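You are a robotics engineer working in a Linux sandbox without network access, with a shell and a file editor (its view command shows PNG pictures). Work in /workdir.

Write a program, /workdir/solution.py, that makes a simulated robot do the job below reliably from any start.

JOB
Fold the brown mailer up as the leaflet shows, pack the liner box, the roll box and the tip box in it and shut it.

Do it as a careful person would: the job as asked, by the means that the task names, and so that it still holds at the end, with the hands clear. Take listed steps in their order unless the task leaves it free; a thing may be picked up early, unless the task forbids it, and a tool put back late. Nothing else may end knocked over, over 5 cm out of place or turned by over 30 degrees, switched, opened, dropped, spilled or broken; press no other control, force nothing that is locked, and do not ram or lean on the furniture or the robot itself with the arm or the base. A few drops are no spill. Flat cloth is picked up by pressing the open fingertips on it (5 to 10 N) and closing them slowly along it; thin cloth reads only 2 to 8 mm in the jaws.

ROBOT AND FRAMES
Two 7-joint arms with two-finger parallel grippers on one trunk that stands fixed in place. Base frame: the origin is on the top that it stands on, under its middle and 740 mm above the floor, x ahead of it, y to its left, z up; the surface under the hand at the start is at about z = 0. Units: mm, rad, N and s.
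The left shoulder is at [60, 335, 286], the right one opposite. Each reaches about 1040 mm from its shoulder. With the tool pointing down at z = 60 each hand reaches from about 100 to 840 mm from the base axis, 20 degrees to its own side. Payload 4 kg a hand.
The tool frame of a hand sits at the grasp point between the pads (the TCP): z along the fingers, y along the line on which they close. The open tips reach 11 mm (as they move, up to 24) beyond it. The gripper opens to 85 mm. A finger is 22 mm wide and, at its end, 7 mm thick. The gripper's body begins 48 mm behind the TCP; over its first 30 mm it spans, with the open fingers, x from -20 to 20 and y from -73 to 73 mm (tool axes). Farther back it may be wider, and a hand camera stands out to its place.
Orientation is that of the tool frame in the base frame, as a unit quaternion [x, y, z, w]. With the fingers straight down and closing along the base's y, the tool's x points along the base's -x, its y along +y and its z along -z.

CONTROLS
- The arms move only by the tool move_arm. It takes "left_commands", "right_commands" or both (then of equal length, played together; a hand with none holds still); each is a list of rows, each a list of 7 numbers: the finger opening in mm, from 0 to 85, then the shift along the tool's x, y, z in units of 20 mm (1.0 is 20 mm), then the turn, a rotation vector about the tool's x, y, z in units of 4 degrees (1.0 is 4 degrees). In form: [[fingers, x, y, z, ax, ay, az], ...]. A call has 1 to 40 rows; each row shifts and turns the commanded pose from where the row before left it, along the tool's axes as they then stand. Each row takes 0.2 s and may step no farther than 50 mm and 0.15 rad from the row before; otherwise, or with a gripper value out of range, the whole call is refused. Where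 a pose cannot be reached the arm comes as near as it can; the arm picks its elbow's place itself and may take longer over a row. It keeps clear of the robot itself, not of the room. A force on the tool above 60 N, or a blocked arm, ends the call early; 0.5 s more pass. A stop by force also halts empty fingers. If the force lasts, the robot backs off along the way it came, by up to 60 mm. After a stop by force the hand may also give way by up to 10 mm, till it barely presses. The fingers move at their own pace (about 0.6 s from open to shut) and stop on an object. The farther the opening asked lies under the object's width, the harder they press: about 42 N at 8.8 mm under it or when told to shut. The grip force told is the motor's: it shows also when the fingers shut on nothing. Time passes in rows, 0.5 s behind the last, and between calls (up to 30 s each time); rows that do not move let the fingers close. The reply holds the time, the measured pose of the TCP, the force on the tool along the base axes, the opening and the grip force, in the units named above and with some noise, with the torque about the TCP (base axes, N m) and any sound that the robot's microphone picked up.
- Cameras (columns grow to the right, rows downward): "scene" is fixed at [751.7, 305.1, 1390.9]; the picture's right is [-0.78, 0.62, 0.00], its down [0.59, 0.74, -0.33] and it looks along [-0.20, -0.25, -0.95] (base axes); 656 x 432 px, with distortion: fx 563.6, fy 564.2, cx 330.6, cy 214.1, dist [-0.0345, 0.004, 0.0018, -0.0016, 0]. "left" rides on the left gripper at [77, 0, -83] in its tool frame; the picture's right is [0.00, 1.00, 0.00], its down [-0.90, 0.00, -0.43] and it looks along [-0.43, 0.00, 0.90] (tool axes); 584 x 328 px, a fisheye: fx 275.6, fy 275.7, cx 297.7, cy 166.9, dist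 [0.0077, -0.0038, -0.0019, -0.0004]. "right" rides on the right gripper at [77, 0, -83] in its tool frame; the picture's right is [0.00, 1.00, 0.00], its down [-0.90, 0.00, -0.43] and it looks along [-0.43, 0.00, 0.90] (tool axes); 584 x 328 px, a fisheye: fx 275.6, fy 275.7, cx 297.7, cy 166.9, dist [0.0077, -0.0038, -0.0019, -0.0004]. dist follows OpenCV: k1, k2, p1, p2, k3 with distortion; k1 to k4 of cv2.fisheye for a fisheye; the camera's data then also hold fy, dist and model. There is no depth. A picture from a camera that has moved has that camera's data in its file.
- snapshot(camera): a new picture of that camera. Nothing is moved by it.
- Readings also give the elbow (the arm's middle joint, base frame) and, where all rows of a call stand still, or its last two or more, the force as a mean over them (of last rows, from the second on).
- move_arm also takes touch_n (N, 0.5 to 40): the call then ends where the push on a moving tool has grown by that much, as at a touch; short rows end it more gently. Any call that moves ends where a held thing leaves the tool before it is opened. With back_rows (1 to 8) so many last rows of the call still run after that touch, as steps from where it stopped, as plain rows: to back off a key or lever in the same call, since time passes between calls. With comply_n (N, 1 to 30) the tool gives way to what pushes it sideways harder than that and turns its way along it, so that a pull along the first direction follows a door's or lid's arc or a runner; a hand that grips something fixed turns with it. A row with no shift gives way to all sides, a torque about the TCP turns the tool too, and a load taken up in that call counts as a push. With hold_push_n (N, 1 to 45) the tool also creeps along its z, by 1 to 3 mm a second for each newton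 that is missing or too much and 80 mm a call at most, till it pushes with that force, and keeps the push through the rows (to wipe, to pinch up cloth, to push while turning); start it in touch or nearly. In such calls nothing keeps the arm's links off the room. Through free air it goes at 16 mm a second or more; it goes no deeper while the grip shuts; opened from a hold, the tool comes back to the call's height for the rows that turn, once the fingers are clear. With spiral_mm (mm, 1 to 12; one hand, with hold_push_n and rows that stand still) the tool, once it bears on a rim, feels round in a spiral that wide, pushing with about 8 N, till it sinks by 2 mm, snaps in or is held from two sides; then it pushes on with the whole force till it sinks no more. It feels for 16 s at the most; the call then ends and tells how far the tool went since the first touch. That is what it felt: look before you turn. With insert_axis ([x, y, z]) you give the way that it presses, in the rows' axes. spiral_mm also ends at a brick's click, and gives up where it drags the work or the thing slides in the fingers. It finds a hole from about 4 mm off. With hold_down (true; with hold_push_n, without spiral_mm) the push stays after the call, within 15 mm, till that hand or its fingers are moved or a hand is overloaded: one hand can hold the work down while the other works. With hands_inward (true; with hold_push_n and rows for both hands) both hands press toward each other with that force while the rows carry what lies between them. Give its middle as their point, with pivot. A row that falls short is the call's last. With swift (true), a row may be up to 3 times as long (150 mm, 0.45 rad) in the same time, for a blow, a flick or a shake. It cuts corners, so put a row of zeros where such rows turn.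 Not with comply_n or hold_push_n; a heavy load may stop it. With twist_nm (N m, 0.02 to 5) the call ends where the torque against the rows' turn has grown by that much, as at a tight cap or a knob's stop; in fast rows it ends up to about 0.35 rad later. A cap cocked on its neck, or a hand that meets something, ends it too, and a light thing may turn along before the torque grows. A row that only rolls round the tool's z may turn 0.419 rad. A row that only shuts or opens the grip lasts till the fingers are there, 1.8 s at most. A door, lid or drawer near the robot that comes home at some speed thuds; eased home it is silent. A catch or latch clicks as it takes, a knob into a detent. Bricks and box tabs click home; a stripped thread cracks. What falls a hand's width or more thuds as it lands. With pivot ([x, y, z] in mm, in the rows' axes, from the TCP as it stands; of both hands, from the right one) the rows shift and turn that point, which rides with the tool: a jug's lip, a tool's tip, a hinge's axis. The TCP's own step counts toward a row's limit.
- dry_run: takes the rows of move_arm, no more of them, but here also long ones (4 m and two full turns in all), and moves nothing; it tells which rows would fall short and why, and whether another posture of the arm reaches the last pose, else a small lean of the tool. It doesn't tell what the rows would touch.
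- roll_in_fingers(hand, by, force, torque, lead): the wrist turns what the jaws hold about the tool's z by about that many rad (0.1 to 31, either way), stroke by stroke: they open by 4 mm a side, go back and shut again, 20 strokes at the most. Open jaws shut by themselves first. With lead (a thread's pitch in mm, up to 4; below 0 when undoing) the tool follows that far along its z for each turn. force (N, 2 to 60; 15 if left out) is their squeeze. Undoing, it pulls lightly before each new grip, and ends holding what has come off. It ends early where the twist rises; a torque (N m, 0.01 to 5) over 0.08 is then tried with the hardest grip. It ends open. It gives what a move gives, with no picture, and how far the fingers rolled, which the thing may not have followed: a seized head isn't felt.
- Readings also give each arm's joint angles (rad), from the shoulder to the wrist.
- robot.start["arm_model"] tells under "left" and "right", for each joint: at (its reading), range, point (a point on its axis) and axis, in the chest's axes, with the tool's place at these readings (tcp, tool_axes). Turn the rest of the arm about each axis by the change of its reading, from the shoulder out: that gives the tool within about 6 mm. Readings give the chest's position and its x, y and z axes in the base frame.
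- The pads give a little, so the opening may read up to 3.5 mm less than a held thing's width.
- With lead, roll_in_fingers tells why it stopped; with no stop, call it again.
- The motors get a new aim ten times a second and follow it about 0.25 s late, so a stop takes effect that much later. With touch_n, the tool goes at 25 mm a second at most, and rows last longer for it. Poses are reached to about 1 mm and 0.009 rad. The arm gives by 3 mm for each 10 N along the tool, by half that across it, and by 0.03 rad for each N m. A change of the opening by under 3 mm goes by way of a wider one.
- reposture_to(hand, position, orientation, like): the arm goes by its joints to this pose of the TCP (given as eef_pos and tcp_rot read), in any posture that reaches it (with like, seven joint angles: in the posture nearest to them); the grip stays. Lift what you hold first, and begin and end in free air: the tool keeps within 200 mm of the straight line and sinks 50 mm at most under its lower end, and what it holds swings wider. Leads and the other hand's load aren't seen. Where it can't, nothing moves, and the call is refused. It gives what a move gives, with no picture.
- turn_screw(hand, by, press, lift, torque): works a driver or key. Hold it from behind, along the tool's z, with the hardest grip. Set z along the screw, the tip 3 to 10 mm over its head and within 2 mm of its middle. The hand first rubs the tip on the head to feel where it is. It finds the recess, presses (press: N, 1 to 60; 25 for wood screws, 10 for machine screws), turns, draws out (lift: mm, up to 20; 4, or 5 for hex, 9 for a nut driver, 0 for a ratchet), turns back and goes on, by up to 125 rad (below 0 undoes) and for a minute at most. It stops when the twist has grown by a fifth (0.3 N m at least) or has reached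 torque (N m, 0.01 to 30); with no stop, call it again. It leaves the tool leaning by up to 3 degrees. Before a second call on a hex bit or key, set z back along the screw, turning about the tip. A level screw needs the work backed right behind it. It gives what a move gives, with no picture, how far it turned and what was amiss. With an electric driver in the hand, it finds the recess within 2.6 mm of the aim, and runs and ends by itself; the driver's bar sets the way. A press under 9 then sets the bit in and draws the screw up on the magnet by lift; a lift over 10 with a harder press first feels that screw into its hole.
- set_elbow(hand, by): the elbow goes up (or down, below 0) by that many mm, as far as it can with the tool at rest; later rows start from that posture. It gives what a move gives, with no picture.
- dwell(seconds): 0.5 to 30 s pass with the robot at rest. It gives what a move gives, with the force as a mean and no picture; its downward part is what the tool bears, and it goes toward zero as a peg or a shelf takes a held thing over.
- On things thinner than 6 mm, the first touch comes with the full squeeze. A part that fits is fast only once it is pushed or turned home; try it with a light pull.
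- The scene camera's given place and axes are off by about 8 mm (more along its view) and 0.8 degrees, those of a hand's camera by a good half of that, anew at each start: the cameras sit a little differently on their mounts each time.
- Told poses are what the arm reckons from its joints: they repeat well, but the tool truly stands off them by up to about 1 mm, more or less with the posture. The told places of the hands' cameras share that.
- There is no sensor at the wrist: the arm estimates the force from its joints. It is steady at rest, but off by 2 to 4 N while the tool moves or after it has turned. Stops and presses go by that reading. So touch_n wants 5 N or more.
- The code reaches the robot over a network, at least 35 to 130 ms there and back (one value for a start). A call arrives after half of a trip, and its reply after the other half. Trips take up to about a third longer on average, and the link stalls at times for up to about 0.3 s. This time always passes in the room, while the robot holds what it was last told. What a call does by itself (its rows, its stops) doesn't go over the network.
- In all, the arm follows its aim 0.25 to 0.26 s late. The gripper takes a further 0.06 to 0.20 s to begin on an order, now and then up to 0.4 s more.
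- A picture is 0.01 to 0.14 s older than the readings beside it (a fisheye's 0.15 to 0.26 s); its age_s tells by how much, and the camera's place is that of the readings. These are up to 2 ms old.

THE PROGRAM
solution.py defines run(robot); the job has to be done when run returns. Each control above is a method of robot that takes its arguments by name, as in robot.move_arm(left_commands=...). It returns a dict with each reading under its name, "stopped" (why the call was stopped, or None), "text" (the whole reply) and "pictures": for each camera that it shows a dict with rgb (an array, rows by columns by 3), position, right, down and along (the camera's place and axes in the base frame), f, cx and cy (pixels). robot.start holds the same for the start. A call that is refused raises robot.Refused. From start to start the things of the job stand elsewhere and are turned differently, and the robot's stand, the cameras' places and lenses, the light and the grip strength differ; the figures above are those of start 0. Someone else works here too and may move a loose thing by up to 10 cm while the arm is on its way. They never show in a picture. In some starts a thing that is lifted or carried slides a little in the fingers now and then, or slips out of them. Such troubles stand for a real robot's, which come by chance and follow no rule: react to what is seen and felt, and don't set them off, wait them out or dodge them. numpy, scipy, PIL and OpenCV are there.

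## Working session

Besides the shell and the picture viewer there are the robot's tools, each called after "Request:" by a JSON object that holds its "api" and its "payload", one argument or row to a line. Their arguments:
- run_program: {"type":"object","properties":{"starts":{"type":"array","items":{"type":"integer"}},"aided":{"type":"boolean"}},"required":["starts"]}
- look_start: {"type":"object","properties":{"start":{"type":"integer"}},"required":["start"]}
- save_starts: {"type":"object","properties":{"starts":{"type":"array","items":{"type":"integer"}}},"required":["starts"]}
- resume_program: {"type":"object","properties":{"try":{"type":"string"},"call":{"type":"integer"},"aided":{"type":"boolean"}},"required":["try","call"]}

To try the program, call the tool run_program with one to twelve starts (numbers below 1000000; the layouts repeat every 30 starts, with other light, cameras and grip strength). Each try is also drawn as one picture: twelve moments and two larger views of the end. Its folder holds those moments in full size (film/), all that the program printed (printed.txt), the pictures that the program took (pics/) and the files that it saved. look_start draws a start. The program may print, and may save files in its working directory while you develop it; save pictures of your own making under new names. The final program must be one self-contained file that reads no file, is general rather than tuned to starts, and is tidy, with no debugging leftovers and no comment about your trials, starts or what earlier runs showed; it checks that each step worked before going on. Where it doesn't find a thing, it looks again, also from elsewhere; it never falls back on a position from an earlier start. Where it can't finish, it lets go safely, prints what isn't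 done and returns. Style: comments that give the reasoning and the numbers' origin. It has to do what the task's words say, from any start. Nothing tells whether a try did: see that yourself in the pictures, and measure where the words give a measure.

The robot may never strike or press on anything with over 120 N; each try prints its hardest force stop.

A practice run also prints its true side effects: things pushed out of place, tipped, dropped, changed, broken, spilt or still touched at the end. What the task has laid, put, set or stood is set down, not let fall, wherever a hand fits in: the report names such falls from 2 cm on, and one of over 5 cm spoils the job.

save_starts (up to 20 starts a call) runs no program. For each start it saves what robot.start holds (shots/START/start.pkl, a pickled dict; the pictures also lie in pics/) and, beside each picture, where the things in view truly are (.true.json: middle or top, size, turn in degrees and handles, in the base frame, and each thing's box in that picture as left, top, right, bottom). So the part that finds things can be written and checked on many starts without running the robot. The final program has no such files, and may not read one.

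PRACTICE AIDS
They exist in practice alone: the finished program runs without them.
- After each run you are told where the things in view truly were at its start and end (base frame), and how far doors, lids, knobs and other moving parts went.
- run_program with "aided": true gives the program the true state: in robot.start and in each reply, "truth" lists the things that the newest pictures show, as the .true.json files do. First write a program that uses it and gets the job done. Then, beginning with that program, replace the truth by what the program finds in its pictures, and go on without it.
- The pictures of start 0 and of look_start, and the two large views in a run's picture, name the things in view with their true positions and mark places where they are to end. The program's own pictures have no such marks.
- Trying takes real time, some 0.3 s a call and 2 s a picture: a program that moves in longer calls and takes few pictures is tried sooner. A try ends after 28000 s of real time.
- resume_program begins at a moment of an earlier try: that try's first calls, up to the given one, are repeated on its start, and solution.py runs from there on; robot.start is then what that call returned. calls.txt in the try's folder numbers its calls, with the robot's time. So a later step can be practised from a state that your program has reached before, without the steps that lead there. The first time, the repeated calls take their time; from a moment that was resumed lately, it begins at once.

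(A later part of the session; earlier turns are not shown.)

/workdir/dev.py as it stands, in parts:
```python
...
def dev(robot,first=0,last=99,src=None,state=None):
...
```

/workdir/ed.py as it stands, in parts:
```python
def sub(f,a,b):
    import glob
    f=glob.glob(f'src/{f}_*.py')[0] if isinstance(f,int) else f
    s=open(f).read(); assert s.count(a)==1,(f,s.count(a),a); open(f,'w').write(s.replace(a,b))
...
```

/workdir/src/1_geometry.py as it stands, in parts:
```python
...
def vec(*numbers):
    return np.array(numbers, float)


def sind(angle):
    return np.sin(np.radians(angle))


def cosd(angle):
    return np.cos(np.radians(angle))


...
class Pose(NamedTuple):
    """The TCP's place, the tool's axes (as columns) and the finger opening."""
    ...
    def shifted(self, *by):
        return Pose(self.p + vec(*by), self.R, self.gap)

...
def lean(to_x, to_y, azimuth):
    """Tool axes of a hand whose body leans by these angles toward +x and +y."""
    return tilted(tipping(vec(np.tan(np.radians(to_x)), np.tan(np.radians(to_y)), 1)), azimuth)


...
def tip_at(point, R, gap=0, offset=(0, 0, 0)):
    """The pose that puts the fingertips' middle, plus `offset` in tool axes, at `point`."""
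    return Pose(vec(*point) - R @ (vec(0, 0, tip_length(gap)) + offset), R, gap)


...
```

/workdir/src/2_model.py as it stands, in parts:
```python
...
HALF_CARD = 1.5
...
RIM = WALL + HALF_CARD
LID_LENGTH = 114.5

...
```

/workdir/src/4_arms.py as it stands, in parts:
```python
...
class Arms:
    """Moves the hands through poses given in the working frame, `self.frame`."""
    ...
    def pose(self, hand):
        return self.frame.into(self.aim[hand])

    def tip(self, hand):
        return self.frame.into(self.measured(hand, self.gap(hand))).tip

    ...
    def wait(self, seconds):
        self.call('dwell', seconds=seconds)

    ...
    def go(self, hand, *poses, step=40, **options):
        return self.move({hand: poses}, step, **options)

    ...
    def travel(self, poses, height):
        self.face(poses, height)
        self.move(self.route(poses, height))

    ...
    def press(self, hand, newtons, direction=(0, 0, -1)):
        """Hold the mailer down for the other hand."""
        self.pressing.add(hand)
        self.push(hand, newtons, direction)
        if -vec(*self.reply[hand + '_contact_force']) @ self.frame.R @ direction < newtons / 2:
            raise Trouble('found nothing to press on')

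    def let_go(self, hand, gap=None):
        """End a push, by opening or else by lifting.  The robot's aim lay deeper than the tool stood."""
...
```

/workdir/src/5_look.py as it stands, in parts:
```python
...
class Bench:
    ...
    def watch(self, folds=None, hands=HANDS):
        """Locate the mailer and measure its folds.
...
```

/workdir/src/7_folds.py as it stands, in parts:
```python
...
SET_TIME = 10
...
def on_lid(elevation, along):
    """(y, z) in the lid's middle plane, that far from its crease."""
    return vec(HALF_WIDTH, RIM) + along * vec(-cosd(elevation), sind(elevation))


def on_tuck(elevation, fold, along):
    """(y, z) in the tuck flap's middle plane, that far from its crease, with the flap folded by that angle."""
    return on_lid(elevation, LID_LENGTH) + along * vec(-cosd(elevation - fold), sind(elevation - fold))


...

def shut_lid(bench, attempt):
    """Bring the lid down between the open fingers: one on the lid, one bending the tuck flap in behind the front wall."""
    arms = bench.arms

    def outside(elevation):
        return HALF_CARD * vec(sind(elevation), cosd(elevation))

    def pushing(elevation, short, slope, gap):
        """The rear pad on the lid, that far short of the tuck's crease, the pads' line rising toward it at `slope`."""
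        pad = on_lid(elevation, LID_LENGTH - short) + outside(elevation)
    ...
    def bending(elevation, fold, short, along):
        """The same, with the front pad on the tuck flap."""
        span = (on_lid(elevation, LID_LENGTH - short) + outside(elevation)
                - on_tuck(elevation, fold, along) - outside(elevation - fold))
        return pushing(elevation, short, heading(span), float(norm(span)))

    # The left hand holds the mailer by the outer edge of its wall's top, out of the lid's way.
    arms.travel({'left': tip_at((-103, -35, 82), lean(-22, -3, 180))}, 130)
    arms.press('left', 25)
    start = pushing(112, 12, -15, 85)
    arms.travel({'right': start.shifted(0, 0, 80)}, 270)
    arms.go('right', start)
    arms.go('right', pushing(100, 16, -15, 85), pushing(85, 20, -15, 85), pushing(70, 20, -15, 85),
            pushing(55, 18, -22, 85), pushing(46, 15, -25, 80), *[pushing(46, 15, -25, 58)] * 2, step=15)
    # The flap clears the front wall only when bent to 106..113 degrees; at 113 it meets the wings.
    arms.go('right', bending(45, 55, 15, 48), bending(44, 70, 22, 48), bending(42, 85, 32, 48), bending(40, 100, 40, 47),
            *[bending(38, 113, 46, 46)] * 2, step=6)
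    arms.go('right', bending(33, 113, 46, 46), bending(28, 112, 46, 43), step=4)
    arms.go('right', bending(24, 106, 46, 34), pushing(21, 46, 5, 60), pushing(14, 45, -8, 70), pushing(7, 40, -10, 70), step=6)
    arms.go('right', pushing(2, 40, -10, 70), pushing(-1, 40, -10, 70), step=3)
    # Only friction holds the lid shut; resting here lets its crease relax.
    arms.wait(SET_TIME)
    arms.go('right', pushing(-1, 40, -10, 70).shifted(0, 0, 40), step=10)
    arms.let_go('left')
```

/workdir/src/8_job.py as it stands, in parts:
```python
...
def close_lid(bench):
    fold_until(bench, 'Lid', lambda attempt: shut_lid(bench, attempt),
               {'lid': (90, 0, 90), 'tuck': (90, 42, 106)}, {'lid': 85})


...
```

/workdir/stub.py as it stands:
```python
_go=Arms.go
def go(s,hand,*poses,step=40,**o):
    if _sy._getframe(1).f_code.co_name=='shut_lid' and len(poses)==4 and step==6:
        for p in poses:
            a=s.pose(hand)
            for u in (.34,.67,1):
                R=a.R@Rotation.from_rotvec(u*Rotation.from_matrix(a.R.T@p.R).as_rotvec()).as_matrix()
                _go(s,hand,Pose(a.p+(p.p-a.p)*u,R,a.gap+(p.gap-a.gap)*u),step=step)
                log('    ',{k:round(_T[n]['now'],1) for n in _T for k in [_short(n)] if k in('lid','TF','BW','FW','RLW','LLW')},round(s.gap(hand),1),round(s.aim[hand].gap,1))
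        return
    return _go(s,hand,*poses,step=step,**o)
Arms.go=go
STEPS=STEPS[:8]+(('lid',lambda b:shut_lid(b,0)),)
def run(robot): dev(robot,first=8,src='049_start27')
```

```bash
cd /workdir; cat runs/050_start27/log.txt | cut -c1-250; cat runs/050_start27/printed.txt
```

```text
=== 8 lid after call 331 wall 2140
#333 L[-103  -36   82] F[2 0 2] shut_lid | M[-1 -1 y-0]  
#334 L[-102  -35   72] F[ 1 -3 24] !l sw24 q4=2.42 shut_lid | M[-1 -1 y-0]  
#336 R[ 38  57 258] F[ 0  2 -1] shut_lid | M[-1 -1 y-0]  
#337 R[ 37  57 178] F[-1  0  0] shut_lid | M[-1 -1 y-0]  
#338 R[ 38 -35 158] F[0 0 0] g58 shut_lid | M[-1 -1 y-0] lid 42  
#339 R[ 38 -20 108] F[ 2 -4  2] g54 shut_lid | M[-1 -1 y-0] TF 113 lid 50  
#340 R[ 38 -25  96] F[ 1 -3  2] g54 shut_lid | M[-1 -1 y-0] lid 58  
#341 R[ 37 -25  96] F[ 1 -3  4] g54 shut_lid | M[-1 -1 y-0]  
ABORT IndexError('list index out of range')                   ~~~~~~~~^^^^^
  File "solution.py", line 1577, in shut_lid
    arms.go('right', bending(24, 106, 46, 34), pushing(21, 46, 5, 60), pushing(14, 45, -8, 70), pushing(7, 40, -10, 70), step=6)
    ~~~~~~~^^^^^^^^^^^^^^^^^^^^^^^^^^^^^^^^^^^^^^^^^^^^^^^^^^^^^^^^^^^^^^^^^^^^^^^^^^^^^^^^^^^^^^^^^^^^^^^^^^^^^^^^^^^^^^^^^^^^^
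  File "solution.py", line 1853, in go
    log('    ',{k:round(_T[n]['now'],1) for n in _T for k in [_short(n)] if k in('lid','TF','BW','FW','RLW','LLW')},round(s.gap(hand),1),round(s.aim[hand].gap,1))
                                                              ~~~~~~^^^
  File "solution.py", line 1765, in _short
    w=n.replace('brown mailer','').split(); return ''.join(x[0] for x in w).upper() if len(w)>1 else w[0]
                                                                                                     ~^^^
IndexError: list index out of range
```

```bash
cd /workdir && python - <<'EOF'
s=open('stub.py').read()
s=s.replace("for n in _T for k","for n in _T if 'now' in _T[n] for k")
open('stub.py','w').write(s)
EOF
./mk stub.py
```

```text
(no output)
```

Request:
{"api": "resume_program", "payload": {
  "try": "049_start27",
  "call": 331,
  "aided": true
}}

```text
start 27: the program ran to its end; ended at 1146 s after 25 calls; force stops 0; side effects: none; picture: runs/051_start27/film.png
truly, at the start (base frame, mm): brown mailer middle [315.0, -7.0, 2.0], turned -126.0 degrees; liner box middle [215.0, 253.0, 8.0], turned -14.0 degrees; brown mailer inside top [318.0, -10.0, 3.0], turned -126.0 degrees; roll box middle [52.0, 146.0, 8.0], turned 5.0 degrees; tip box middle [642.0, -301.0, 8.0], turned 150.0 degrees; brown mailer tuck flap middle [539.0, -169.0, 2.0], turned to -0.0 degrees (shut 90.0, open 0.0); brown mailer right lid wing middle [400.0, -209.0, 2.0], turned to 0.0 degrees (shut 90.0, open 0.0); brown mailer lid middle [467.0, -117.0, 2.0], turned to -0.0 degrees (shut 90.0, open 0.0); brown mailer left inner wall middle [438.0, 164.0, 2.0], turned to -0.0 degrees (shut 90.0, open 0.0); brown mailer left wall top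 middle [416.0, 133.0, 2.0], turned to -0.0 degrees (shut 90.0, open 0.0); brown mailer left outer wall middle [393.0, 101.0, 2.0], turned to -0.0 degrees (shut 90.0, open 0.0); brown mailer left front ear middle [310.0, 146.0, 2.0], turned to -0.0 degrees (shut 90.0, open 0.0); brown mailer left back ear middle [461.0, 37.0, 2.0], turned to 0.0 degrees (shut 90.0, open 0.0); brown mailer right back ear middle [319.0, -160.0, 2.0], turned to 0.0 degrees (shut 90.0, open 0.0); brown mailer back wall middle [391.0, -63.0, 2.0], turned to -0.0 degrees (shut 90.0, open 0.0); brown mailer left lid wing middle [533.0, -25.0, 2.0], turned to 0.0 degrees (shut 90.0, open 0.0)
truly, at the end (base frame, mm): brown mailer middle [338.0, 9.0, 2.0], turned -93.0 degrees; liner box middle [332.0, 10.0, 27.0], turned -93.0 degrees; brown mailer inside top [342.0, 8.0, 3.0], turned -93.0 degrees; roll box middle [344.0, 40.0, 11.0], turned 177.0 degrees; tip box middle [340.0, -22.0, 11.0], turned -3.0 degrees; brown mailer left wall top middle [344.0, 104.0, 73.0], turned to 90.5 degrees (shut 90.0, open 0.0); brown mailer left front ear middle [311.0, 105.0, 36.0], turned to 89.5 degrees (shut 90.0, open 0.0); brown mailer left lid wing middle [344.0, 93.0, 45.0], turned to 94.1 degrees (shut 90.0, open 0.0); brown mailer left outer wall middle [344.0, 107.0, 37.0], turned to 89.6 degrees (shut 90.0, open 0.0); brown mailer left inner wall middle [343.0, 100.0, 38.0], turned to 88.9 degrees (shut 90.0, open 0.0); brown mailer lid middle [339.0, 9.0, 71.0], turned to 90.5 degrees (shut 90.0, open 0.0); brown mailer right wall top middle [333.0, -87.0, 72.0], turned to 91.9 degrees (shut 90.0, open 0.0); brown mailer tuck flap middle [282.0, 12.0, 37.0], turned to 89.2 degrees (shut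 90.0, open 0.0); brown mailer front wall middle [279.0, 12.0, 37.0], turned to 89.2 degrees (shut 90.0, open 0.0); brown mailer right lid wing middle [335.0, -77.0, 44.0], turned to 92.3 degrees (shut 90.0, open 0.0); brown mailer right inner wall middle [333.0, -83.0, 37.0], turned to 87.5 degrees (shut 90.0, open 0.0)
truly, parts that move: brown mailer tuck flap turns from 90 (shut) to 0 (open) degrees: -0 at the start, -0 to 113.3 on the way, 89.2 at the end; brown mailer right lid wing turns from 90 (shut) to 0 (open) degrees: 0 at the start, 0 to 92.4 on the way, 92.3 at the end; brown mailer lid turns from 90 (shut) to 0 (open) degrees: -0 at the start, -7.2 to 90.5 on the way, 90.5 at the end; brown mailer left inner wall turns from 90 (shut) to 0 (open) degrees: -0 at the start, -0 to 88.9 on the way, 88.9 at the end; brown mailer left wall top turns from 90 (shut) to 0 (open) degrees: -0 at the start, -0 to 90.6 on the way, 90.5 at the end; brown mailer left outer wall turns from 90 (shut) to 0 (open) degrees: -0 at the start, -0 to 90.3 on the way, 89.6 at the end; brown mailer left front ear turns from 90 (shut) to 0 (open) degrees: -0 at the start, -0 to 89.5 on the way, 89.5 at the end; brown mailer left back ear turns from 90 (shut) to 0 (open) degrees: 0 at the start, 0 to 90 on the way, 89.5 at the end
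```

```bash
cd /workdir; cat runs/051_start27/log.txt | cut -c1-250; cat runs/051_start27/printed.txt
```

```text
=== 8 lid after call 331 wall 0
#333 L[-102  -36   82] F[2 0 2] shut_lid | M[-1 -1 y-0]  
#334 L[-102  -35   71] F[ 0 -4 24] !l sw24 q4=2.42 shut_lid | M[-1 -1 y-0]  
#336 R[ 37  57 258] F[ 0  2 -1] shut_lid | M[-1 -1 y-0]  
#337 R[ 37  58 178] F[-1  1  0] shut_lid | M[-1 -1 y-0]  
#338 R[ 38 -35 158] F[1 0 0] g58 shut_lid | M[-1 -1 y-0] lid 41  
#339 R[ 37 -20 108] F[ 1 -4  3] g54 shut_lid | M[-1 -1 y-0] TF 113 lid 50  
#340 R[ 37 -25  96] F[ 0 -2  4] g54 shut_lid | M[-1 -1 y-0] lid 58  
#341 R[ 37 -26  96] F[ 1 -2  4] g53 shut_lid | M[-1 -1 y-0] TF 111  
     {'TF': 111.1, 'RLW': 92.4, 'LLW': 94.1, 'lid': 59.3, 'FW': 89.3, 'BW': 85.4} 53.3 52.0
#342 R[ 37 -27  96] F[ 0 -2  5] g54 shut_lid | M[-1 -1 y-0] TF 109 lid 61  
     {'TF': 108.7, 'RLW': 92.4, 'LLW': 94.1, 'lid': 60.8, 'FW': 89.3, 'BW': 85.4} 53.6 51.7
#343 R[ 37 -28  96] F[ 2 -3  5] g54 shut_lid | M[-1 -1 y-0] TF 107  
     {'TF': 106.6, 'RLW': 92.3, 'LLW': 94.1, 'lid': 61.5, 'FW': 89.3, 'BW': 85.4} 53.6 51.4
#344 R[ 38 -28  97] F[3 1 4] g55 shut_lid | M[-1 -1 y-0]  
     {'TF': 106.2, 'RLW': 92.3, 'LLW': 94.1, 'lid': 61.0, 'FW': 89.3, 'BW': 85.4} 54.9 54.4
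#345 R[ 38 -32  97] F[1 2 2] g58 shut_lid | M[-1 -1 y-0] lid 64  
     {'TF': 105.7, 'RLW': 92.3, 'LLW': 94.1, 'lid': 63.6, 'FW': 89.3, 'BW': 85.4} 58.0 57.2
#346 R[ 38 -34  98] F[2 2 2] g60 shut_lid | M[-1 -1 y-0]  
     {'TF': 105.4, 'RLW': 92.3, 'LLW': 94.1, 'lid': 65.0, 'FW': 89.3, 'BW': 85.4} 60.5 60.0
#347 R[ 37 -37  97] F[2 2 3] g64 shut_lid | M[-1 -1 y-0] TF 105 lid 68  
     {'TF': 104.6, 'RLW': 92.3, 'LLW': 94.1, 'lid': 67.8, 'FW': 89.3, 'BW': 85.4} 63.9 63.4
#348 R[ 37 -40  97] F[2 2 3] g67 shut_lid | M[-1 -1 y-0] lid 70  
     {'TF': 103.6, 'RLW': 92.3, 'LLW': 94.1, 'lid': 70.3, 'FW': 89.3, 'BW': 85.4} 67.3 66.7
#349 R[ 37 -42  97] F[1 3 2] g70 shut_lid | M[-1 -1 y-0] TF 102 lid 73  
     {'TF': 102.5, 'RLW': 92.3, 'LLW': 94.1, 'lid': 72.9, 'FW': 89.3, 'BW': 85.4} 70.4 70.0
#350 R[ 38 -45  94] F[1 3 1] g70 shut_lid | M[-1 -1 y-0] TF 100 lid 77  
     {'TF': 100.3, 'RLW': 92.3, 'LLW': 94.1, 'lid': 76.9, 'FW': 89.2, 'BW': 85.4} 70.4 70.0
#351 R[ 38 -47  92] F[2 3 3] g70 shut_lid | M[-1 -1 y-0] lid 79  
     {'TF': 99.1, 'RLW': 92.3, 'LLW': 94.1, 'lid': 78.7, 'FW': 89.2, 'BW': 85.4} 70.4 70.0
#352 R[ 38 -49  89] F[0 3 2] g70 shut_lid | M[-1 -1 y-0] TF 97 lid 82  
     {'TF': 96.7, 'RLW': 92.3, 'LLW': 94.1, 'lid': 82.1, 'FW': 89.2, 'BW': 85.4} 70.4 70.0
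#353 R[ 38 -50  80] F[0 1 3] g70 shut_lid | M[-1 -1 y-0] lid 90 TF 89  
#354 dwell | M[-1 -1 y-0]  
#355 R[ 38 -50 119] F[ 0  2 -2] g70 shut_lid | M[-1 -1 y-0]  
#356 L[-103  -35   82] F[ 1  0 -1] shut_lid | M[-1 -1 y-0]  
END call 356 wall 153 {'TF': 89, 'RLW': 92, 'LLW': 94, 'LWT': 92, 'lid': 90, 'RWT': 92, 'LOW': 89, 'LIW': 89, 'ROW': 90, 'RIW': 86, 'RBE': 90, 'FW': 90, 'LFE': 90, 'RFE': 90, 'BW': 85, 'LBE': 90}
```

```bash
cd /workdir && cat ed.py && python - <<'EOF'
from ed import *
sub(7,'''def shut_lid(bench, attempt):
''','''def reopen_lid(bench):
    """Push a lid whose flap has missed the box back by the flap's edge, so that its crease will again bear against a finger."""
    arms, angles = bench.arms, bench.mailer.angles

    def at(elevation, ahead=0):
        """The flap's edge on the finger's flat side, 25 above the tip."""
        y, z = on_tuck(elevation, angles['tuck'], TUCK_LENGTH)
        return tip_at((50, y - ahead, z), lean(12, -12, -90), 0, (-11, 0, -25))

    arms.travel({'right': at(90 - angles['lid'], 18)}, 270)
    arms.go('right', *map(at, np.linspace(90 - angles['lid'], 115, 10)), step=15)
    arms.wait(SET_TIME)
    arms.go('right', at(100), at(85), at(85, 40), step=20)


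def shut_lid(bench, attempt):
''')
sub(7,'''    start = pushing(112, 12, -15, 85)
''','''    if bench.mailer.angles['lid'] > 20 and bench.mailer.angles['tuck'] < 75:
        reopen_lid(bench)
    start = pushing(112, 12, -15, 85)
''')
sub(7,'''    arms.go('right', bending(33, 113, 46, 46), bending(28, 112, 46, 43), step=4)
    arms.go('right', bending(24, 106, 46, 34), pushing(21, 46, 5, 60), pushing(14, 45, -8, 70), pushing(7, 40, -10, 70), step=6)
''','''    # The lid lags 3 degrees behind the pad.  The front pad moves up the flap, and lets go when that is 20 deep in the box.
    arms.go('right', bending(33, 113, 46, 46), bending(28, 112, 48, 42), bending(24, 111, 50, 36), bending(20, 110, 52, 30),
            step=4)
    arms.go('right', pushing(17, 50, 5, 62), pushing(12, 45, -8, 70), pushing(7, 40, -10, 70), step=4)
''')
sub(1,"LID_LENGTH = 114.5","LID_LENGTH, TUCK_LENGTH = 114.5, 64.5")
EOF
cat > stub.py <<'EOF'
def bad(b):
    arms=b.arms
    arms.travel({'left': tip_at((-103, -35, 82), lean(-22, -3, 180))}, 130)
    arms.press('left', 25)
    def pushing(elevation, short, slope, gap):
        pad = on_lid(elevation, LID_LENGTH - short) + HALF_CARD * vec(sind(elevation), cosd(elevation))
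        return tip_at((38, *(pad - gap / 2 * vec(cosd(slope), sind(slope)))), lean(0, -slope, 180), gap)
    start = pushing(112, 12, -15, 85)
    arms.travel({'right': start.shifted(0, 0, 80)}, 270)
    arms.go('right', start)
    arms.go('right', *[pushing(e, 20, -15, 85) for e in (100,85,70)], pushing(50,20,-25,70),pushing(30,30,-25,60),pushing(8,40,-15,60), step=15)
    arms.wait(10)
    arms.go('right', pushing(8,40,-15,60).shifted(0,0,90), step=10)
    arms.let_go('left')
    b.watch({'lid': (90, 0, 90), 'tuck': (90, 42, 106)})
    close_lid(b)
STEPS=STEPS[:8]+(('lid',bad),)
def run(robot): dev(robot,first=8,src='049_start27')
EOF
./mk stub.py
```

```text
def sub(f,a,b):
    import glob
    f=glob.glob(f'src/{f}_*.py')[0] if isinstance(f,int) else f
    s=open(f).read(); assert s.count(a)==1,(f,s.count(a),a); open(f,'w').write(s.replace(a,b))
def cut(f,a,b,new):
    import glob
    f=glob.glob(f'src/{f}_*.py')[0] if isinstance(f,int) else f
    s=open(f).read(); i=s.index(a); j=s.index(b,i+1) if b else len(s); open(f,'w').write(s[:i]+new+s[j:])
Traceback (most recent call last):
  File "<stdin>", line 32, in <module>
  File "/workdir/ed.py", line 4, in sub
    s=open(f).read(); assert s.count(a)==1,(f,s.count(a),a); open(f,'w').write(s.replace(a,b))
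                             ^^^^^^^^^^^^^
AssertionError: ('src/1_geometry.py', 0, 'LID_LENGTH = 114.5')
```

Request:
{"api": "resume_program", "payload": {
  "try": "049_start27",
  "call": 331,
  "aided": true
}}

```text
start 27: the program ran to its end; ended at 1252 s after 40 calls; force stops 0; side effects: parcel left side is still touched; parcel left roll is still touched; picture: runs/052_start27/film.png
truly, at the start (base frame, mm): brown mailer middle [315.0, -7.0, 2.0], turned -126.0 degrees; liner box middle [215.0, 253.0, 8.0], turned -14.0 degrees; brown mailer inside top [318.0, -10.0, 3.0], turned -126.0 degrees; roll box middle [52.0, 146.0, 8.0], turned 5.0 degrees; tip box middle [642.0, -301.0, 8.0], turned 150.0 degrees; brown mailer tuck flap middle [539.0, -169.0, 2.0], turned to -0.0 degrees (shut 90.0, open 0.0); brown mailer right lid wing middle [400.0, -209.0, 2.0], turned to 0.0 degrees (shut 90.0, open 0.0); brown mailer lid middle [467.0, -117.0, 2.0], turned to -0.0 degrees (shut 90.0, open 0.0); brown mailer left inner wall middle [438.0, 164.0, 2.0], turned to -0.0 degrees (shut 90.0, open 0.0); brown mailer left wall top middle [416.0, 133.0, 2.0], turned to -0.0 degrees (shut 90.0, open 0.0); brown mailer left outer wall middle [393.0, 101.0, 2.0], turned to -0.0 degrees (shut 90.0, open 0.0); brown mailer left front ear middle [310.0, 146.0, 2.0], turned to -0.0 degrees (shut 90.0, open 0.0); brown mailer left back ear middle [461.0, 37.0, 2.0], turned to 0.0 degrees (shut 90.0, open 0.0); brown mailer right back ear middle [319.0, -160.0, 2.0], turned to 0.0 degrees (shut 90.0, open 0.0); brown mailer back wall middle [391.0, -63.0, 2.0], turned to -0.0 degrees (shut 90.0, open 0.0); brown mailer left lid wing middle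 [533.0, -25.0, 2.0], turned to 0.0 degrees (shut 90.0, open 0.0)
truly, at the end (base frame, mm): brown mailer middle [366.0, 19.0, 2.0], turned -80.0 degrees; liner box middle [360.0, 19.0, 27.0], turned -79.0 degrees; roll box middle [364.0, 51.0, 11.0], turned -169.0 degrees; tip box middle [376.0, -10.0, 11.0], turned 11.0 degrees; brown mailer left wall top middle [349.0, 112.0, 72.0], turned to 90.2 degrees (shut 90.0, open 0.0); brown mailer left lid wing middle [353.0, 103.0, 83.0], turned to 94.1 degrees (shut 90.0, open 0.0); brown mailer left outer wall middle [348.0, 115.0, 37.0], turned to 90.3 degrees (shut 90.0, open 0.0); brown mailer left inner wall middle [349.0, 108.0, 37.0], turned to 89.2 degrees (shut 90.0, open 0.0); brown mailer lid middle [384.0, 22.0, 105.0], turned to 60.4 degrees (shut 90.0, open 0.0); brown mailer front wall middle [307.0, 8.0, 37.0], turned to 89.3 degrees (shut 90.0, open 0.0); brown mailer tuck flap middle [311.0, 9.0, 156.0], turned to 1.1 degrees (shut 90.0, open 0.0); brown mailer back wall middle [427.0, 30.0, 37.0], turned to 84.8 degrees (shut 90.0, open 0.0); brown mailer right lid wing middle [384.0, -65.0, 83.0], turned to 92.3 degrees (shut 90.0, open 0.0); brown mailer right wall top middle [383.0, -75.0, 72.0], turned to 91.6 degrees (shut 90.0, open 0.0); brown mailer right outer wall middle [383.0, -78.0, 37.0], turned to 89.6 degrees (shut 90.0, open 0.0)
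truly, parts that move: brown mailer tuck flap turns from 90 (shut) to 0 (open) degrees: -0 at the start, -21.1 to 56 on the way, 1.1 at the end; brown mailer right lid wing turns from 90 (shut) to 0 (open) degrees: 0 at the start, 0 to 92.4 on the way, 92.3 at the end; brown mailer lid turns from 90 (shut) to 0 (open) degrees: -0 at the start, -7.2 to 94.5 on the way, 60.4 at the end; brown mailer left inner wall turns from 90 (shut) to 0 (open) degrees: -0 at the start, -0 to 89.2 on the way, 89.2 at the end; brown mailer left wall top turns from 90 (shut) to 0 (open) degrees: -0 at the start, -0 to 90.6 on the way, 90.2 at the end; brown mailer left outer wall turns from 90 (shut) to 0 (open) degrees: -0 at the start, -0 to 90.4 on the way, 90.3 at the end; brown mailer left front ear turns from 90 (shut) to 0 (open) degrees: -0 at the start, -0 to -0 on the way, -0 at the end; brown mailer left back ear turns from 90 (shut) to 0 (open) degrees: 0 at the start, 0 to 90.4 on the way, 89.5 at the end
```

```bash
cd /workdir; cat runs/052_start27/log.txt | cut -c1-250; cat runs/052_start27/printed.txt
```

```text
=== 8 lid after call 331 wall 1
#333 L[-103  -36   83] F[2 0 2] bad | M[-1 -1 y-0]  
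#334 L[-101  -35   72] F[ 1 -2 24] !l sw24 q4=2.42 bad | M[-1 -1 y-0]  
#336 R[ 37  57 258] F[ 0  2 -1] bad | M[-1 -1 y-0]  
#337 R[ 37  57 178] F[-1  0  0] bad | M[-1 -1 y-0]  
#338 R[ 41 -50  93] F[0 0 0] g61 bad | M[-12 24 y12] LWT 90 TF -19 lid 92  TEXT stopped in row 14 (right hand): the held thing left the tool; the commanded pose is now the measured one
#339 R[ 43 -47  91] F[ 7 -6  1] g61 bad | M[-13 26 y13] TF -21  
#340 dwell | M[-14 27 y13]  
#341 R[ 39 -42 182] F[ 1  2 -1] g60 bad | M[-14 27 y13] TF -3 lid 59  
#342 L[-103  -35   81] F[1 2 1] bad | M[-13 26 y14]  
#343 L[308 122 290] F[0 0 0] R[299 -29 296] F[ 1 -2 -1] g60 look_from | M[-13 26 y14]  
#344 L[325 140 290] F[ 0 -1  0] R[ 326 -142  289] F[ 0 -1  1] look_from | M[-13 26 y14]  
FIT 0.63 at [366.1  18.3] -79.4 true-est M[-1 -1 y0] lid 30/59 TF 101/-3 RLW 93/92 LLW 96/94
#350 L[-104  -35   83] F[1 1 1] !l sw18 q4=2.46 shut_lid | M[-1 -1 y0]  
#351 L[-102  -35   71] F[-2 -3 23] !l sw18 q4=2.49 shut_lid | M[-1 -1 y0]  
#353 R[ 38  58 258] F[1 0 1] shut_lid | M[-1 -1 y-1]  
#354 R[ 38  58 178] F[1 1 0] shut_lid | M[-1 -1 y-1]  
#355 R[ 38 -35 158] F[ 0  0 -2] g58 shut_lid | M[-1 -1 y-1] TF -1  
#356 R[ 39 -19 108] F[ 0 -1  0] g54 shut_lid | M[-1 -1 y-1] lid 84 TF 1  
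#357 R[ 39 -24  88] F[ 1 -1  1] g52 shut_lid | M[-1 -1 y-1] lid 92  
#358 R[ 38 -48  90] F[0 1 0] g71 shut_lid | M[-1 -1 y-1] TF 3 lid 88  
#359 R[ 38 -48  81] F[1 0 4] g71 shut_lid | M[-1 -1 y-1] TF 0 lid 94  
#360 dwell | M[-1 0 y-1]  
#361 R[ 39 -49 119] F[ 0  1 -2] g70 shut_lid | M[-1 0 y-1] lid 76  
#362 L[-103  -35   81] F[ 1 -1  0] !l sw18 q4=2.47 shut_lid | M[-1 0 y-1]  
#363 L[310 121 291] F[0 0 1] R[328 -28 298] F[ 0 -1 -1] g70 look_from | M[-1 0 y-1] lid 60  
#364 L[325 140 290] F[-1  0  0] R[ 326 -140  289] F[ 0 -1 -2] look_from | M[-1 0 y-1]  
FIT 0.80 at [371.9  18.9] -79.6 true-est M[-1 -6 y-0] lid 55/60 TF 74/0 RLW 93/92 LLW 95/94
#370 L[-103  -35   83] F[-1  1  0] !l sw19 q4=2.45 shut_lid | M[-1 -6 y-0]  
#371 L[-101  -35   71] F[-2 -1 25] !l sw18 q4=2.47 shut_lid | M[-1 -6 y-0]  
ABORT NameError("name 'TUCK_LENGTH' is not defined") til(bench, what, step, done)
    ~~~~~^^^^^^^^^^^^^^^^^^^^^^^^^
  File "solution.py", line 1636, in until
    guarded(step, attempt)
    ~~~~~~~^^^^^^^^^^^^^^^
  File "solution.py", line 1629, in guarded
    return action(*arguments)
  File "solution.py", line 1756, in <lambda>
    fold_until(bench, 'Lid', lambda attempt: shut_lid(bench, attempt),
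                                             ~~~~~~~~^^^^^^^^^^^^^^^^
  File "solution.py", line 1584, in shut_lid
    reopen_lid(bench)
    ~~~~~~~~~~^^^^^^^
  File "solution.py", line 1556, in reopen_lid
    arms.travel({'right': at(90 - angles['lid'], 18)}, 270)
                          ~~^^^^^^^^^^^^^^^^^^^^^^^^
  File "solution.py", line 1553, in at
    y, z = on_tuck(elevation, angles['tuck'], TUCK_LENGTH)
                                              ^^^^^^^^^^^
NameError: name 'TUCK_LENGTH' is not defined. Did you mean: 'HALF_LENGTH'?
```

```bash
cd /workdir && python - <<'EOF'
from ed import *
sub(2,"LID_LENGTH = 114.5","LID_LENGTH, TUCK_LENGTH = 114.5, 64.5")
EOF
cat src/3_vision.py; cat > stub.py <<'EOF'
_go=Arms.go
_bad=[1]
def go(s,hand,*poses,step=40,**o):
    if _bad[0] and _sy._getframe(1).f_code.co_name=='shut_lid' and len(poses)==4 and step==4:
        _bad[0]=0
        a=s.pose(hand)
        return _go(s,hand,Pose(a.p+vec(0,-14,6),a.R,80),step=step)
    return _go(s,hand,*poses,step=step,**o)
Arms.go=go
def run(robot): dev(robot,first=8,src='049_start27')
EOF
./mk stub.py
```

```text
# -------------------------------------------------------------------- seeing

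class View:
    """One picture, in colours relative to the grey of the table."""

    def __init__(self, camera, picture):
        self.camera, self.picture = camera, picture
        self.position = vec(*picture['position'])
        self.axes = np.array([picture['right'], picture['down'], picture['along']], float)
        rgb = cv2.GaussianBlur(np.asarray(picture['rgb'], np.float32)[..., :3], (0, 0), .8) + 1
        # Of what is well lit, the table is the large part that is least warm in colour.
        coarse = cv2.resize(rgb, None, fx=1 / 6, fy=1 / 6, interpolation=cv2.INTER_AREA).reshape(-1, 3)
        lit = coarse[coarse[:, 1] > .65 * np.percentile(coarse[:, 1], 85)]
        order = np.argsort(lit[:, 0] / lit[:, 2])
        red, green, blue = np.moveaxis(rgb / np.median(lit[order[len(lit) // 12:len(lit) // 3]], axis=0), -1, 0)
        self.light = (red + green + blue) / 3
        self.red, self.blue = np.log(red / green), np.log(blue / green)
        # The card has log(R/G) = 0.18 and log(B/G) = -0.26 in sun and shade alike.
        warmth = (self.red - self.blue) / .44
        self.card = np.clip(warmth, 0, 1) * np.clip((2.3 - warmth) * 2, 0, 1) * np.clip(self.red * 10 + 1, 0, 1)
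        # The lens's rim and the dark fingers, low in the picture, tell nothing about what is behind them.
        low = np.arange(len(rgb))[:, None] > picture['cy'] + 25
        self.blind = (self.light < .12) | (low & (self.light < .42) & (self.card < .7))
        self.card[self.blind] = .5

    def project(self, points, mount=np.zeros(6)):
        """Pixels of base-frame points.  `mount`: the camera's shift (mm) and turn (rad) from its told place."""
        q = ((points - self.position) @ self.axes.T - mount[:3]) @ Rotation.from_rotvec(mount[3:]).as_matrix()
        k = self.picture['dist']
        if self.picture['model'] == 'fisheye':
            radius = norm(q[..., :2]) + 1e-9
            angle = np.minimum(np.arctan2(radius, q[..., 2]), 1.5)
            xy = q[..., :2] * (angle * np.polyval([*k[3::-1], 1], angle ** 2) / radius)[..., None]
        else:
            x, y = np.moveaxis(np.clip(q[..., :2] / np.maximum(q[..., 2:], 1), -1.5, 1.5), -1, 0)
            r2 = x * x + y * y
            scale = np.polyval([k[4], k[1], k[0], 1], r2)
            xy = np.stack([x * scale + 2 * k[2] * x * y + k[3] * (r2 + 2 * x * x),
                           y * scale + 2 * k[3] * x * y + k[2] * (r2 + 2 * y * y)], axis=-1)
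        return xy * (self.picture['f'], self.picture['fy']) + (self.picture['cx'], self.picture['cy'])

    def colour(self, box):
        """About 1 on that box's print (blue, orange, green), 0 or less on the table and the card."""
        strength = {'roll box': self.blue / .4,
                    'tip box': (self.red + .69 * self.blue) / .25,
                    'liner box': -np.maximum(self.red, self.blue) / .3}[box]
        return strength * (self.light > .15)

    def silhouette(self, pixels):
        """What the mailer covers, given the pixels of folded_edges."""
        covered = np.zeros(self.card.shape, np.uint8)
        for face in (*pixels, pixels.mean(axis=0)):
            for outline in np.split(np.round(face * 8).astype(np.int32), EDGE_STARTS):
                cv2.fillPoly(covered, [outline], 1, shift=3)
        return covered


def sample(image, pixels, outside):
    pixels = pixels.astype(np.float32)
    return cv2.remap(image.astype(np.float32), pixels[..., 0], pixels[..., 1], cv2.INTER_LINEAR,
                     borderMode=cv2.BORDER_CONSTANT, borderValue=outside)


def find_blank(views):
    """The flat blank's frame to about 10 mm, or None: its outline is slid and turned over a top view."""
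    card, seen = np.zeros(Plan.SHAPE, np.float32), np.zeros(Plan.SHAPE, np.float32)
    for view in views:
        pixels = view.project(Plan.points())
        weight = 1 - sample(view.blind, pixels, 1)
        card, seen = card + weight * (sample(view.card, pixels, 0) - .4), seen + weight
    card /= np.maximum(seen, 1)
    best, found = .2, None
    for yaw in range(0, 360, 4):
        inside = Plan.stamp(flat_outlines(Frame(yaw=yaw)), 70)
        around = cv2.dilate(inside, disc(5)) - inside
        score = cv2.filter2D(card, -1, (inside.astype(np.float32) - around) / inside.sum(),
                             borderType=cv2.BORDER_CONSTANT)
        if score.max() > best:
            best, found = score.max(), Frame(*Plan.points().reshape(-1, 3)[score.argmax(), :2], yaw)
    return found


def find_box(name, view, mount, z=0):
    """Candidates for a small box that stands at height z, as (misfit in mm, frame).

    Each is printed in its own colour all round a white label, so the hull of
    a coloured patch is its silhouette; a cuboid of the known size is fitted to it.
    """
    colour = view.colour(name)
    weak = (colour > .33).astype(np.uint8)
    weak &= cv2.dilate((cv2.blur(colour, (3, 3)) > .5).astype(np.uint8), disc(45))
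    count, labels, stats, _ = cv2.connectedComponentsWithStats(cv2.morphologyEx(weak, cv2.MORPH_CLOSE, disc(2)))
    plan_pixels = view.project(Plan.points() + (0, 0, z + BOX_HEIGHT / 2), mount)
    directions = np.column_stack([cosd(np.arange(0, 360, 10)), sind(np.arange(0, 360, 10))])
    length, width = BOXES[name]
    candidates = []
    for label in np.flatnonzero(stats[1:count, cv2.CC_STAT_AREA] > 25) + 1:
        hull = cv2.convexHull(cv2.findNonZero((labels == label).astype(np.uint8)))
        inside = cv2.fillConvexPoly(np.zeros_like(weak), hull, 1)
        cells = Plan.points()[sample(inside, plan_pixels, 0) > .5][:, :2]
        if not .4 < len(cells) * Plan.CELL ** 2 / (length * width) < 3:
            continue
        extent = (hull[:, 0] @ directions.T).max(axis=0)
        mm_per_pixel = Plan.CELL * np.sqrt(len(cells) / inside.sum())

        def misses(x):
            corners = view.project(box_corners(name, Frame(*x)) + (0, 0, z), mount)
            return ((corners @ directions.T).max(axis=0) - extent) * mm_per_pixel

        best = min((least_squares(misses, [*cells.mean(axis=0), yaw], loss='soft_l1', diff_step=1e-3)
                    for yaw in (30, 90, 150)), key=lambda result: result.cost)
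        candidates.append((np.sqrt(np.mean(best.fun ** 2)), Frame(*best.x)))
    return candidates


def outline_offsets(view, pixels, reach):
    """Where the card really ends, along the normals of the modelled silhouette.

    Gives each silhouette point's index into the flattened `pixels`, its
    normal, the pixel at which an edge was found and whether one was.
    """
    normals = []
    for outline in np.split(pixels.mean(axis=0), EDGE_STARTS):
        along = np.roll(outline, -1, axis=0) - np.roll(outline, 1, axis=0)
        across = along[:, ::-1] * (1, -1) / (norm(along)[:, None] + 1e-9)
        normals.append(across * np.sign(np.sum(across * (outline - outline.mean(axis=0)), axis=1))[:, None])
    normals = np.vstack(normals)
    index = np.arange(len(normals)) + len(normals) * (np.sum((pixels[1] - pixels[0]) * normals, axis=1) > 0)
    points = pixels.reshape(-1, 2)[index]

    def along_normals(image, steps, outside):
        return sample(image, points[:, None] + normals[:, None] * vec(*steps)[:, None], outside)

    free = along_normals(view.silhouette(pixels), (2.5, 5), 1).max(axis=1) < .3
    free &= along_normals(view.blind, (-3, 0, 3), 1).max(axis=1) < .3
    steps = np.arange(-reach - 2, reach + 2.1, .5)
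    profile = along_normals(np.where(view.blind, np.nan, view.card), steps, np.nan)
    drop = np.nan_to_num(profile[:, :-6] - profile[:, 6:])
    steps = steps[3:-3]
    peak = np.argmax(drop * (1 - .25 * np.abs(steps) / reach), axis=1)
    weight = np.clip(drop - .6 * drop[np.arange(len(peak)), peak, None], 0, None) * (np.abs(steps - steps[peak, None]) <= 2)
    offset = weight @ steps / (weight.sum(axis=1) + 1e-9)
    return index[free], normals[free], (points + normals * offset[:, None])[free], drop.max(axis=1)[free] > .35


class Mailer:
    """What is known of the mailer (its frame and fold angles) and of how the cameras sit on their mounts."""
    # The hand cameras are off by some 4.5 mm and 0.45 degrees, the scene camera by about twice that.
    MOUNT_SPREAD = vec(4, 4, 4, .008, .008, .008)

    def __init__(self):
        self.frame, self.angles = None, {name: 0. for name in PANELS}
        self.fixed = set()
        self.mounts = {camera: np.zeros(6) for camera in (*HANDS, 'scene')}

    def pixels(self, view, frame, angles):
        return view.project(folded_edges(frame, angles), self.mounts[view.camera])

    def overlap(self, views, frame, angles):
        """Card pixels inside the modelled silhouette, less the others inside it."""
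        return sum(np.sum(view.card - .5, where=view.silhouette(self.pixels(view, frame, angles)) > 0)
                   for view in views)

    def scan(self, views, name, low, high):
        """Set one angle to where the silhouette suits best; among equals, nearest to what was expected."""
        self.angles[name] = max(
            [self.angles[name], *np.arange(low, high + 1., 8)],
            key=lambda a: self.overlap(views, self.frame, {**self.angles, name: a}) - abs(a - self.angles[name]))

    def search(self, views):
        """Find the mailer anew in its present shape, in case it was moved: up to 120 mm and 36 degrees."""
        for shift, steps, twist in ((30, 4, 18), (10, 2, 6)):
            shifts = np.arange(-steps, steps + 1) * shift
            self.frame = max((self.frame.moved(dx, dy, k * twist) for dx in shifts for dy in shifts for k in range(-2, 3)),
                             key=lambda frame: self.overlap(views, frame, self.angles))

    def fit(self, views, free=(), calibrate=False, reaches=(16, 12, 8, 6, 4, 4, 3, 3)):
        """Draw the modelled silhouette onto the card's edges.  Gives the share of it that lies on them.

        Gauss-Newton with Cauchy weights, over the frame, the `free` angles and,
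        to calibrate, the mounts: as the blank's size is known, views with the
        wrists turned opposite ways tell a camera's error from the blank's place.
        """
        cameras = sorted({view.camera for view in views}) if calibrate else []
        start = np.concatenate([[0, 0, 0], [self.angles[name] for name in free], *(self.mounts[c] for c in cameras)])
        spread = np.concatenate([[100, 100, 30], [8] * len(free), *(self.MOUNT_SPREAD for _ in cameras)])
        expected = np.where(np.arange(len(start)) < 3 + len(free), start, 0)

        def unpack(x):
            mounts = {**self.mounts, **dict(zip(cameras, x[3 + len(free):].reshape(-1, 6)))}
            return self.frame.moved(*x[:3]), {**self.angles, **dict(zip(free, x[3:]))}, mounts

        def pixels(x):
            frame, angles, mounts = unpack(x)
            points = folded_edges(frame, angles)
            return [view.project(points, mounts[view.camera]) for view in views]

        x = start
        for reach in reaches:
            modelled = pixels(x)
            edges = [outline_offsets(view, p, reach) for view, p in zip(views, modelled)]
            found = np.concatenate([edge[3] for edge in edges])

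            def misses(projected):
                return np.concatenate([np.sum((at - p.reshape(-1, 2)[index]) * normals, axis=1)
                                       for p, (index, normals, at, _) in zip(projected, edges)])

            miss = misses(modelled)
            slopes = np.column_stack([(miss - misses(pixels(x + step))) * 200 for step in np.diag(spread / 200)])
            change = np.zeros(len(x))
            for scale in (reach / 2, reach / 4, reach / 4):
                # Neighbouring points share their errors, hence the weight of a quarter.
                weight = .25 * found / (1 + ((miss - slopes @ change) / scale) ** 2)
                change = np.linalg.solve(slopes.T @ (slopes * weight[:, None]) + np.eye(len(x)),
                                         slopes.T @ (miss * weight) + (expected - x) / spread)
            x = x + change * spread
        self.frame, self.angles, self.mounts = unpack(x)
        return np.sum(found & (np.abs(miss) < 2)) / max(len(found), 100)
```

Request:
{"api": "resume_program", "payload": {
  "try": "049_start27",
  "call": 331,
  "aided": true
}}

```text
start 27: the program ran to its end; ended at 1258 s after 45 calls; force stops 0; side effects: none; picture: runs/053_start27/film.png
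truly, at the start (base frame, mm): brown mailer middle [315.0, -7.0, 2.0], turned -126.0 degrees; liner box middle [215.0, 253.0, 8.0], turned -14.0 degrees; brown mailer inside top [318.0, -10.0, 3.0], turned -126.0 degrees; roll box middle [52.0, 146.0, 8.0], turned 5.0 degrees; tip box middle [642.0, -301.0, 8.0], turned 150.0 degrees; brown mailer tuck flap middle [539.0, -169.0, 2.0], turned to -0.0 degrees (shut 90.0, open 0.0); brown mailer right lid wing middle [400.0, -209.0, 2.0], turned to 0.0 degrees (shut 90.0, open 0.0); brown mailer lid middle [467.0, -117.0, 2.0], turned to -0.0 degrees (shut 90.0, open 0.0); brown mailer left inner wall middle [438.0, 164.0, 2.0], turned to -0.0 degrees (shut 90.0, open 0.0); brown mailer left wall top middle [416.0, 133.0, 2.0], turned to -0.0 degrees (shut 90.0, open 0.0); brown mailer left outer wall middle [393.0, 101.0, 2.0], turned to -0.0 degrees (shut 90.0, open 0.0); brown mailer left front ear middle [310.0, 146.0, 2.0], turned to -0.0 degrees (shut 90.0, open 0.0); brown mailer left back ear middle [461.0, 37.0, 2.0], turned to 0.0 degrees (shut 90.0, open 0.0); brown mailer right back ear middle [319.0, -160.0, 2.0], turned to 0.0 degrees (shut 90.0, open 0.0); brown mailer back wall middle [391.0, -63.0, 2.0], turned to -0.0 degrees (shut 90.0, open 0.0); brown mailer left lid wing middle [533.0, -25.0, 2.0], turned to 0.0 degrees (shut 90.0, open 0.0)
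truly, at the end (base frame, mm): brown mailer left wall top middle [345.0, 103.0, 73.0], turned to 90.3 degrees (shut 90.0, open 0.0); brown mailer right wall top middle [333.0, -87.0, 72.0], turned to 91.5 degrees (shut 90.0, open 0.0); brown mailer left lid wing middle [345.0, 93.0, 45.0], turned to 94.0 degrees (shut 90.0, open 0.0); brown mailer right lid wing middle [334.0, -78.0, 45.0], turned to 92.3 degrees (shut 90.0, open 0.0); brown mailer lid middle [339.0, 8.0, 71.0], turned to 90.4 degrees (shut 90.0, open 0.0); brown mailer left outer wall middle [345.0, 106.0, 37.0], turned to 89.6 degrees (shut 90.0, open 0.0); brown mailer left inner wall middle [344.0, 99.0, 38.0], turned to 89.1 degrees (shut 90.0, open 0.0); brown mailer right outer wall middle [333.0, -91.0, 37.0], turned to 89.6 degrees (shut 90.0, open 0.0); brown mailer right inner wall middle [333.0, -84.0, 37.0], turned to 87.9 degrees (shut 90.0, open 0.0); brown mailer tuck flap middle [282.0, 11.0, 38.0], turned to 89.3 degrees (shut 90.0, open 0.0); brown mailer front wall middle [279.0, 11.0, 37.0], turned to 89.2 degrees (shut 90.0, open 0.0); brown mailer back wall middle [397.0, 4.0, 37.0], turned to 91.1 degrees (shut 90.0, open 0.0)
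truly, parts that move: brown mailer tuck flap turns from 90 (shut) to 0 (open) degrees: -0 at the start, -0 to 113.5 on the way, 89.3 at the end; brown mailer right lid wing turns from 90 (shut) to 0 (open) degrees: 0 at the start, 0 to 92.4 on the way, 92.3 at the end; brown mailer lid turns from 90 (shut) to 0 (open) degrees: -0 at the start, -26.4 to 90.4 on the way, 90.4 at the end; brown mailer left inner wall turns from 90 (shut) to 0 (open) degrees: -0 at the start, -0 to 89.1 on the way, 89.1 at the end; brown mailer left wall top turns from 90 (shut) to 0 (open) degrees: -0 at the start, -0 to 90.6 on the way, 90.3 at the end; brown mailer left outer wall turns from 90 (shut) to 0 (open) degrees: -0 at the start, -0 to 90.3 on the way, 89.6 at the end; brown mailer left front ear turns from 90 (shut) to 0 (open) degrees: -0 at the start, -0 to -0 on the way, -0 at the end; brown mailer left back ear turns from 90 (shut) to 0 (open) degrees: 0 at the start, 0 to 90 on the way, 89.5 at the end
```

```bash
cd /workdir; cat runs/053_start27/log.txt | cut -c1-250; cat runs/053_start27/printed.txt
```

```text
=== 8 shut the lid after call 331 wall 1
#333 L[-103  -36   83] F[2 0 2] shut_lid | M[-1 -1 y-0]  
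#334 L[-101  -35   72] F[ 1 -2 24] !l sw24 q4=2.42 shut_lid | M[-1 -1 y-0]  
#336 R[ 37  57 257] F[ 0  2 -1] shut_lid | M[-1 -1 y-0]  
#337 R[ 38  57 178] F[0 0 0] shut_lid | M[-1 -1 y-0]  
#338 R[ 38 -36 158] F[0 0 0] g58 shut_lid | M[-1 -1 y-0] lid 42  
#339 R[ 37 -20 108] F[ 2 -4  3] g54 shut_lid | M[-1 -1 y-0] TF 114 lid 50  
#340 R[ 37 -36 120] F[ 1 -1  0] g81 shut_lid | M[-1 -1 y-0] TF 85 lid 47  
#341 R[ 38 -48  90] F[0 2 4] g70 shut_lid | M[-1 -1 y-0] lid 81 TF 61  
#342 R[ 38 -47  83] F[ 1  4 10] g71 shut_lid | M[-1 -1 y-0] lid 86 TF 48  
#343 dwell | M[-1 -1 y-0] TF 46  
#344 R[ 38 -50 119] F[0 1 0] g70 shut_lid | M[-1 -1 y-0] TF 48 lid 60  
#345 L[-103  -36   82] F[1 1 1] shut_lid | M[-1 -1 y-0] LWT 90  
#346 L[307 121 290] F[0 0 1] R[289 -28 299] F[ 1 -3 -2] g70 look_from | M[-1 -1 y-0] lid 54  
#347 L[325 139 290] F[-2 -1  2] R[ 325 -140  290] F[-1 -1  0] look_from | M[-1 -1 y-0]  
#351 look_from | M[-1 -1 y-0] BW 91  
FIT 0.98 at [336.7   7.5] -93.1 true-est M[-2 1 y0] lid 55/54 TF 47/48 RLW 93/92 LLW 95/94
#353 L[-102  -36   82] F[1 1 2] shut_lid | M[-2 1 y0]  
#354 L[-102  -36   71] F[-2 -5 25] !l sw26 q4=2.42 shut_lid | M[-2 1 y0]  
#355 R[  44 -121   99] F[-1 -2 -1] !r sw-23 reopen_lid | M[-2 1 y0]  
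#356 R[ 45  77 210] F[-2 -2 -4] !r sw-25 q7=2.98 reopen_lid | M[-1 1 y0] TF 46 lid -26  
#357 dwell | M[-1 1 y0]  
#358 R[ 44 -48 200] F[-1  0 -3] !r sw-14 reopen_lid | M[-1 1 y0] TF 48 lid -5  
#359 R[ 44 -48 247] F[-2 -1 -4] shut_lid | M[-1 1 y0]  
#361 R[ 38  58 258] F[0 1 0] shut_lid | M[-1 1 y0]  
#362 R[ 38  57 178] F[0 1 1] shut_lid | M[-1 1 y0] TF 65 lid -11  
#363 R[ 37 -36 158] F[-1  2  0] g58 shut_lid | M[-1 1 y-1] TF 60 lid 43  
#364 R[ 38 -20 109] F[ 0 -3  1] g54 shut_lid | M[-1 1 y0] TF 110 lid 51  
#365 R[ 38 -26  90] F[ 0 -4  4] g54 shut_lid | M[-1 2 y0] TF 104 lid 68  
#366 R[ 38 -49  90] F[2 2 1] g70 shut_lid | M[-1 1 y0] TF 97 lid 81  
#367 R[ 38 -50  79] F[0 1 3] g70 shut_lid | M[-1 2 y0] lid 90 TF 89  
#368 dwell | M[-1 2 y-1]  
#369 R[ 37 -50 119] F[ 0  0 -1] g70 shut_lid | M[-1 2 y-1]  
#370 L[-103  -35   81] F[0 0 0] shut_lid | M[-1 2 y-1]  
#371 L[306 120 290] F[ 0 -3  0] R[287 -28 299] F[-2  0  0] g70 look_from | M[-1 2 y-1]  
#372 L[325 139 290] F[ 0 -1  0] R[ 325 -140  290] F[ 0 -1  0] look_from | M[-1 2 y-1]  
#375 look_from | M[-1 2 y-1] RIW 88  
FIT 0.99 at [338.9   6.5] -93.5 true-est M[-2 -0 y-0] lid 92/90 TF 90/89 RLW 93/92 LLW 95/94
END call 376 wall 410 {'TF': 89, 'RLW': 92, 'LLW': 94, 'LWT': 90, 'lid': 90, 'RWT': 92, 'LOW': 89, 'LIW': 89, 'ROW': 90, 'RIW': 88, 'RBE': 90, 'FW': 90, 'LFE': 90, 'RFE': 90, 'BW': 91, 'LBE': 90}
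```

```bash
cd /workdir && python - <<'EOF'
from ed import *
sub(7,"lean(12, -12, -90), 0, (-11, 0, -25))","lean(12, -12, -105), 0, (-11, 0, -25))")
sub(7,"""    # The flap clears the front wall only when bent to 106..113 degrees; at 113 it meets the wings.
""","""    # The flap clears the front wall when bent to 106 degrees or more; from 113 on it brushes the wings.
""")
sub(7,"*[bending(38, 113, 46, 46)] * 2","*[bending(38, 115, 46, 46)] * 2")
sub(7,"bending(33, 113, 46, 46), bending(28, 112, 48, 42), bending(24, 111, 50, 36), bending(20, 110, 52, 30)","bending(33, 115, 46, 46), bending(28, 115, 48, 42), bending(24, 114, 50, 36), bending(20, 112, 52, 30)")
sub(8,"'tuck': (90, 42, 106)}","'tuck': (90, 10, 106)}")
EOF
echo 'def run(robot): dev(robot)' > stub.py; ./mk stub.py
```

```text
(no output)
```

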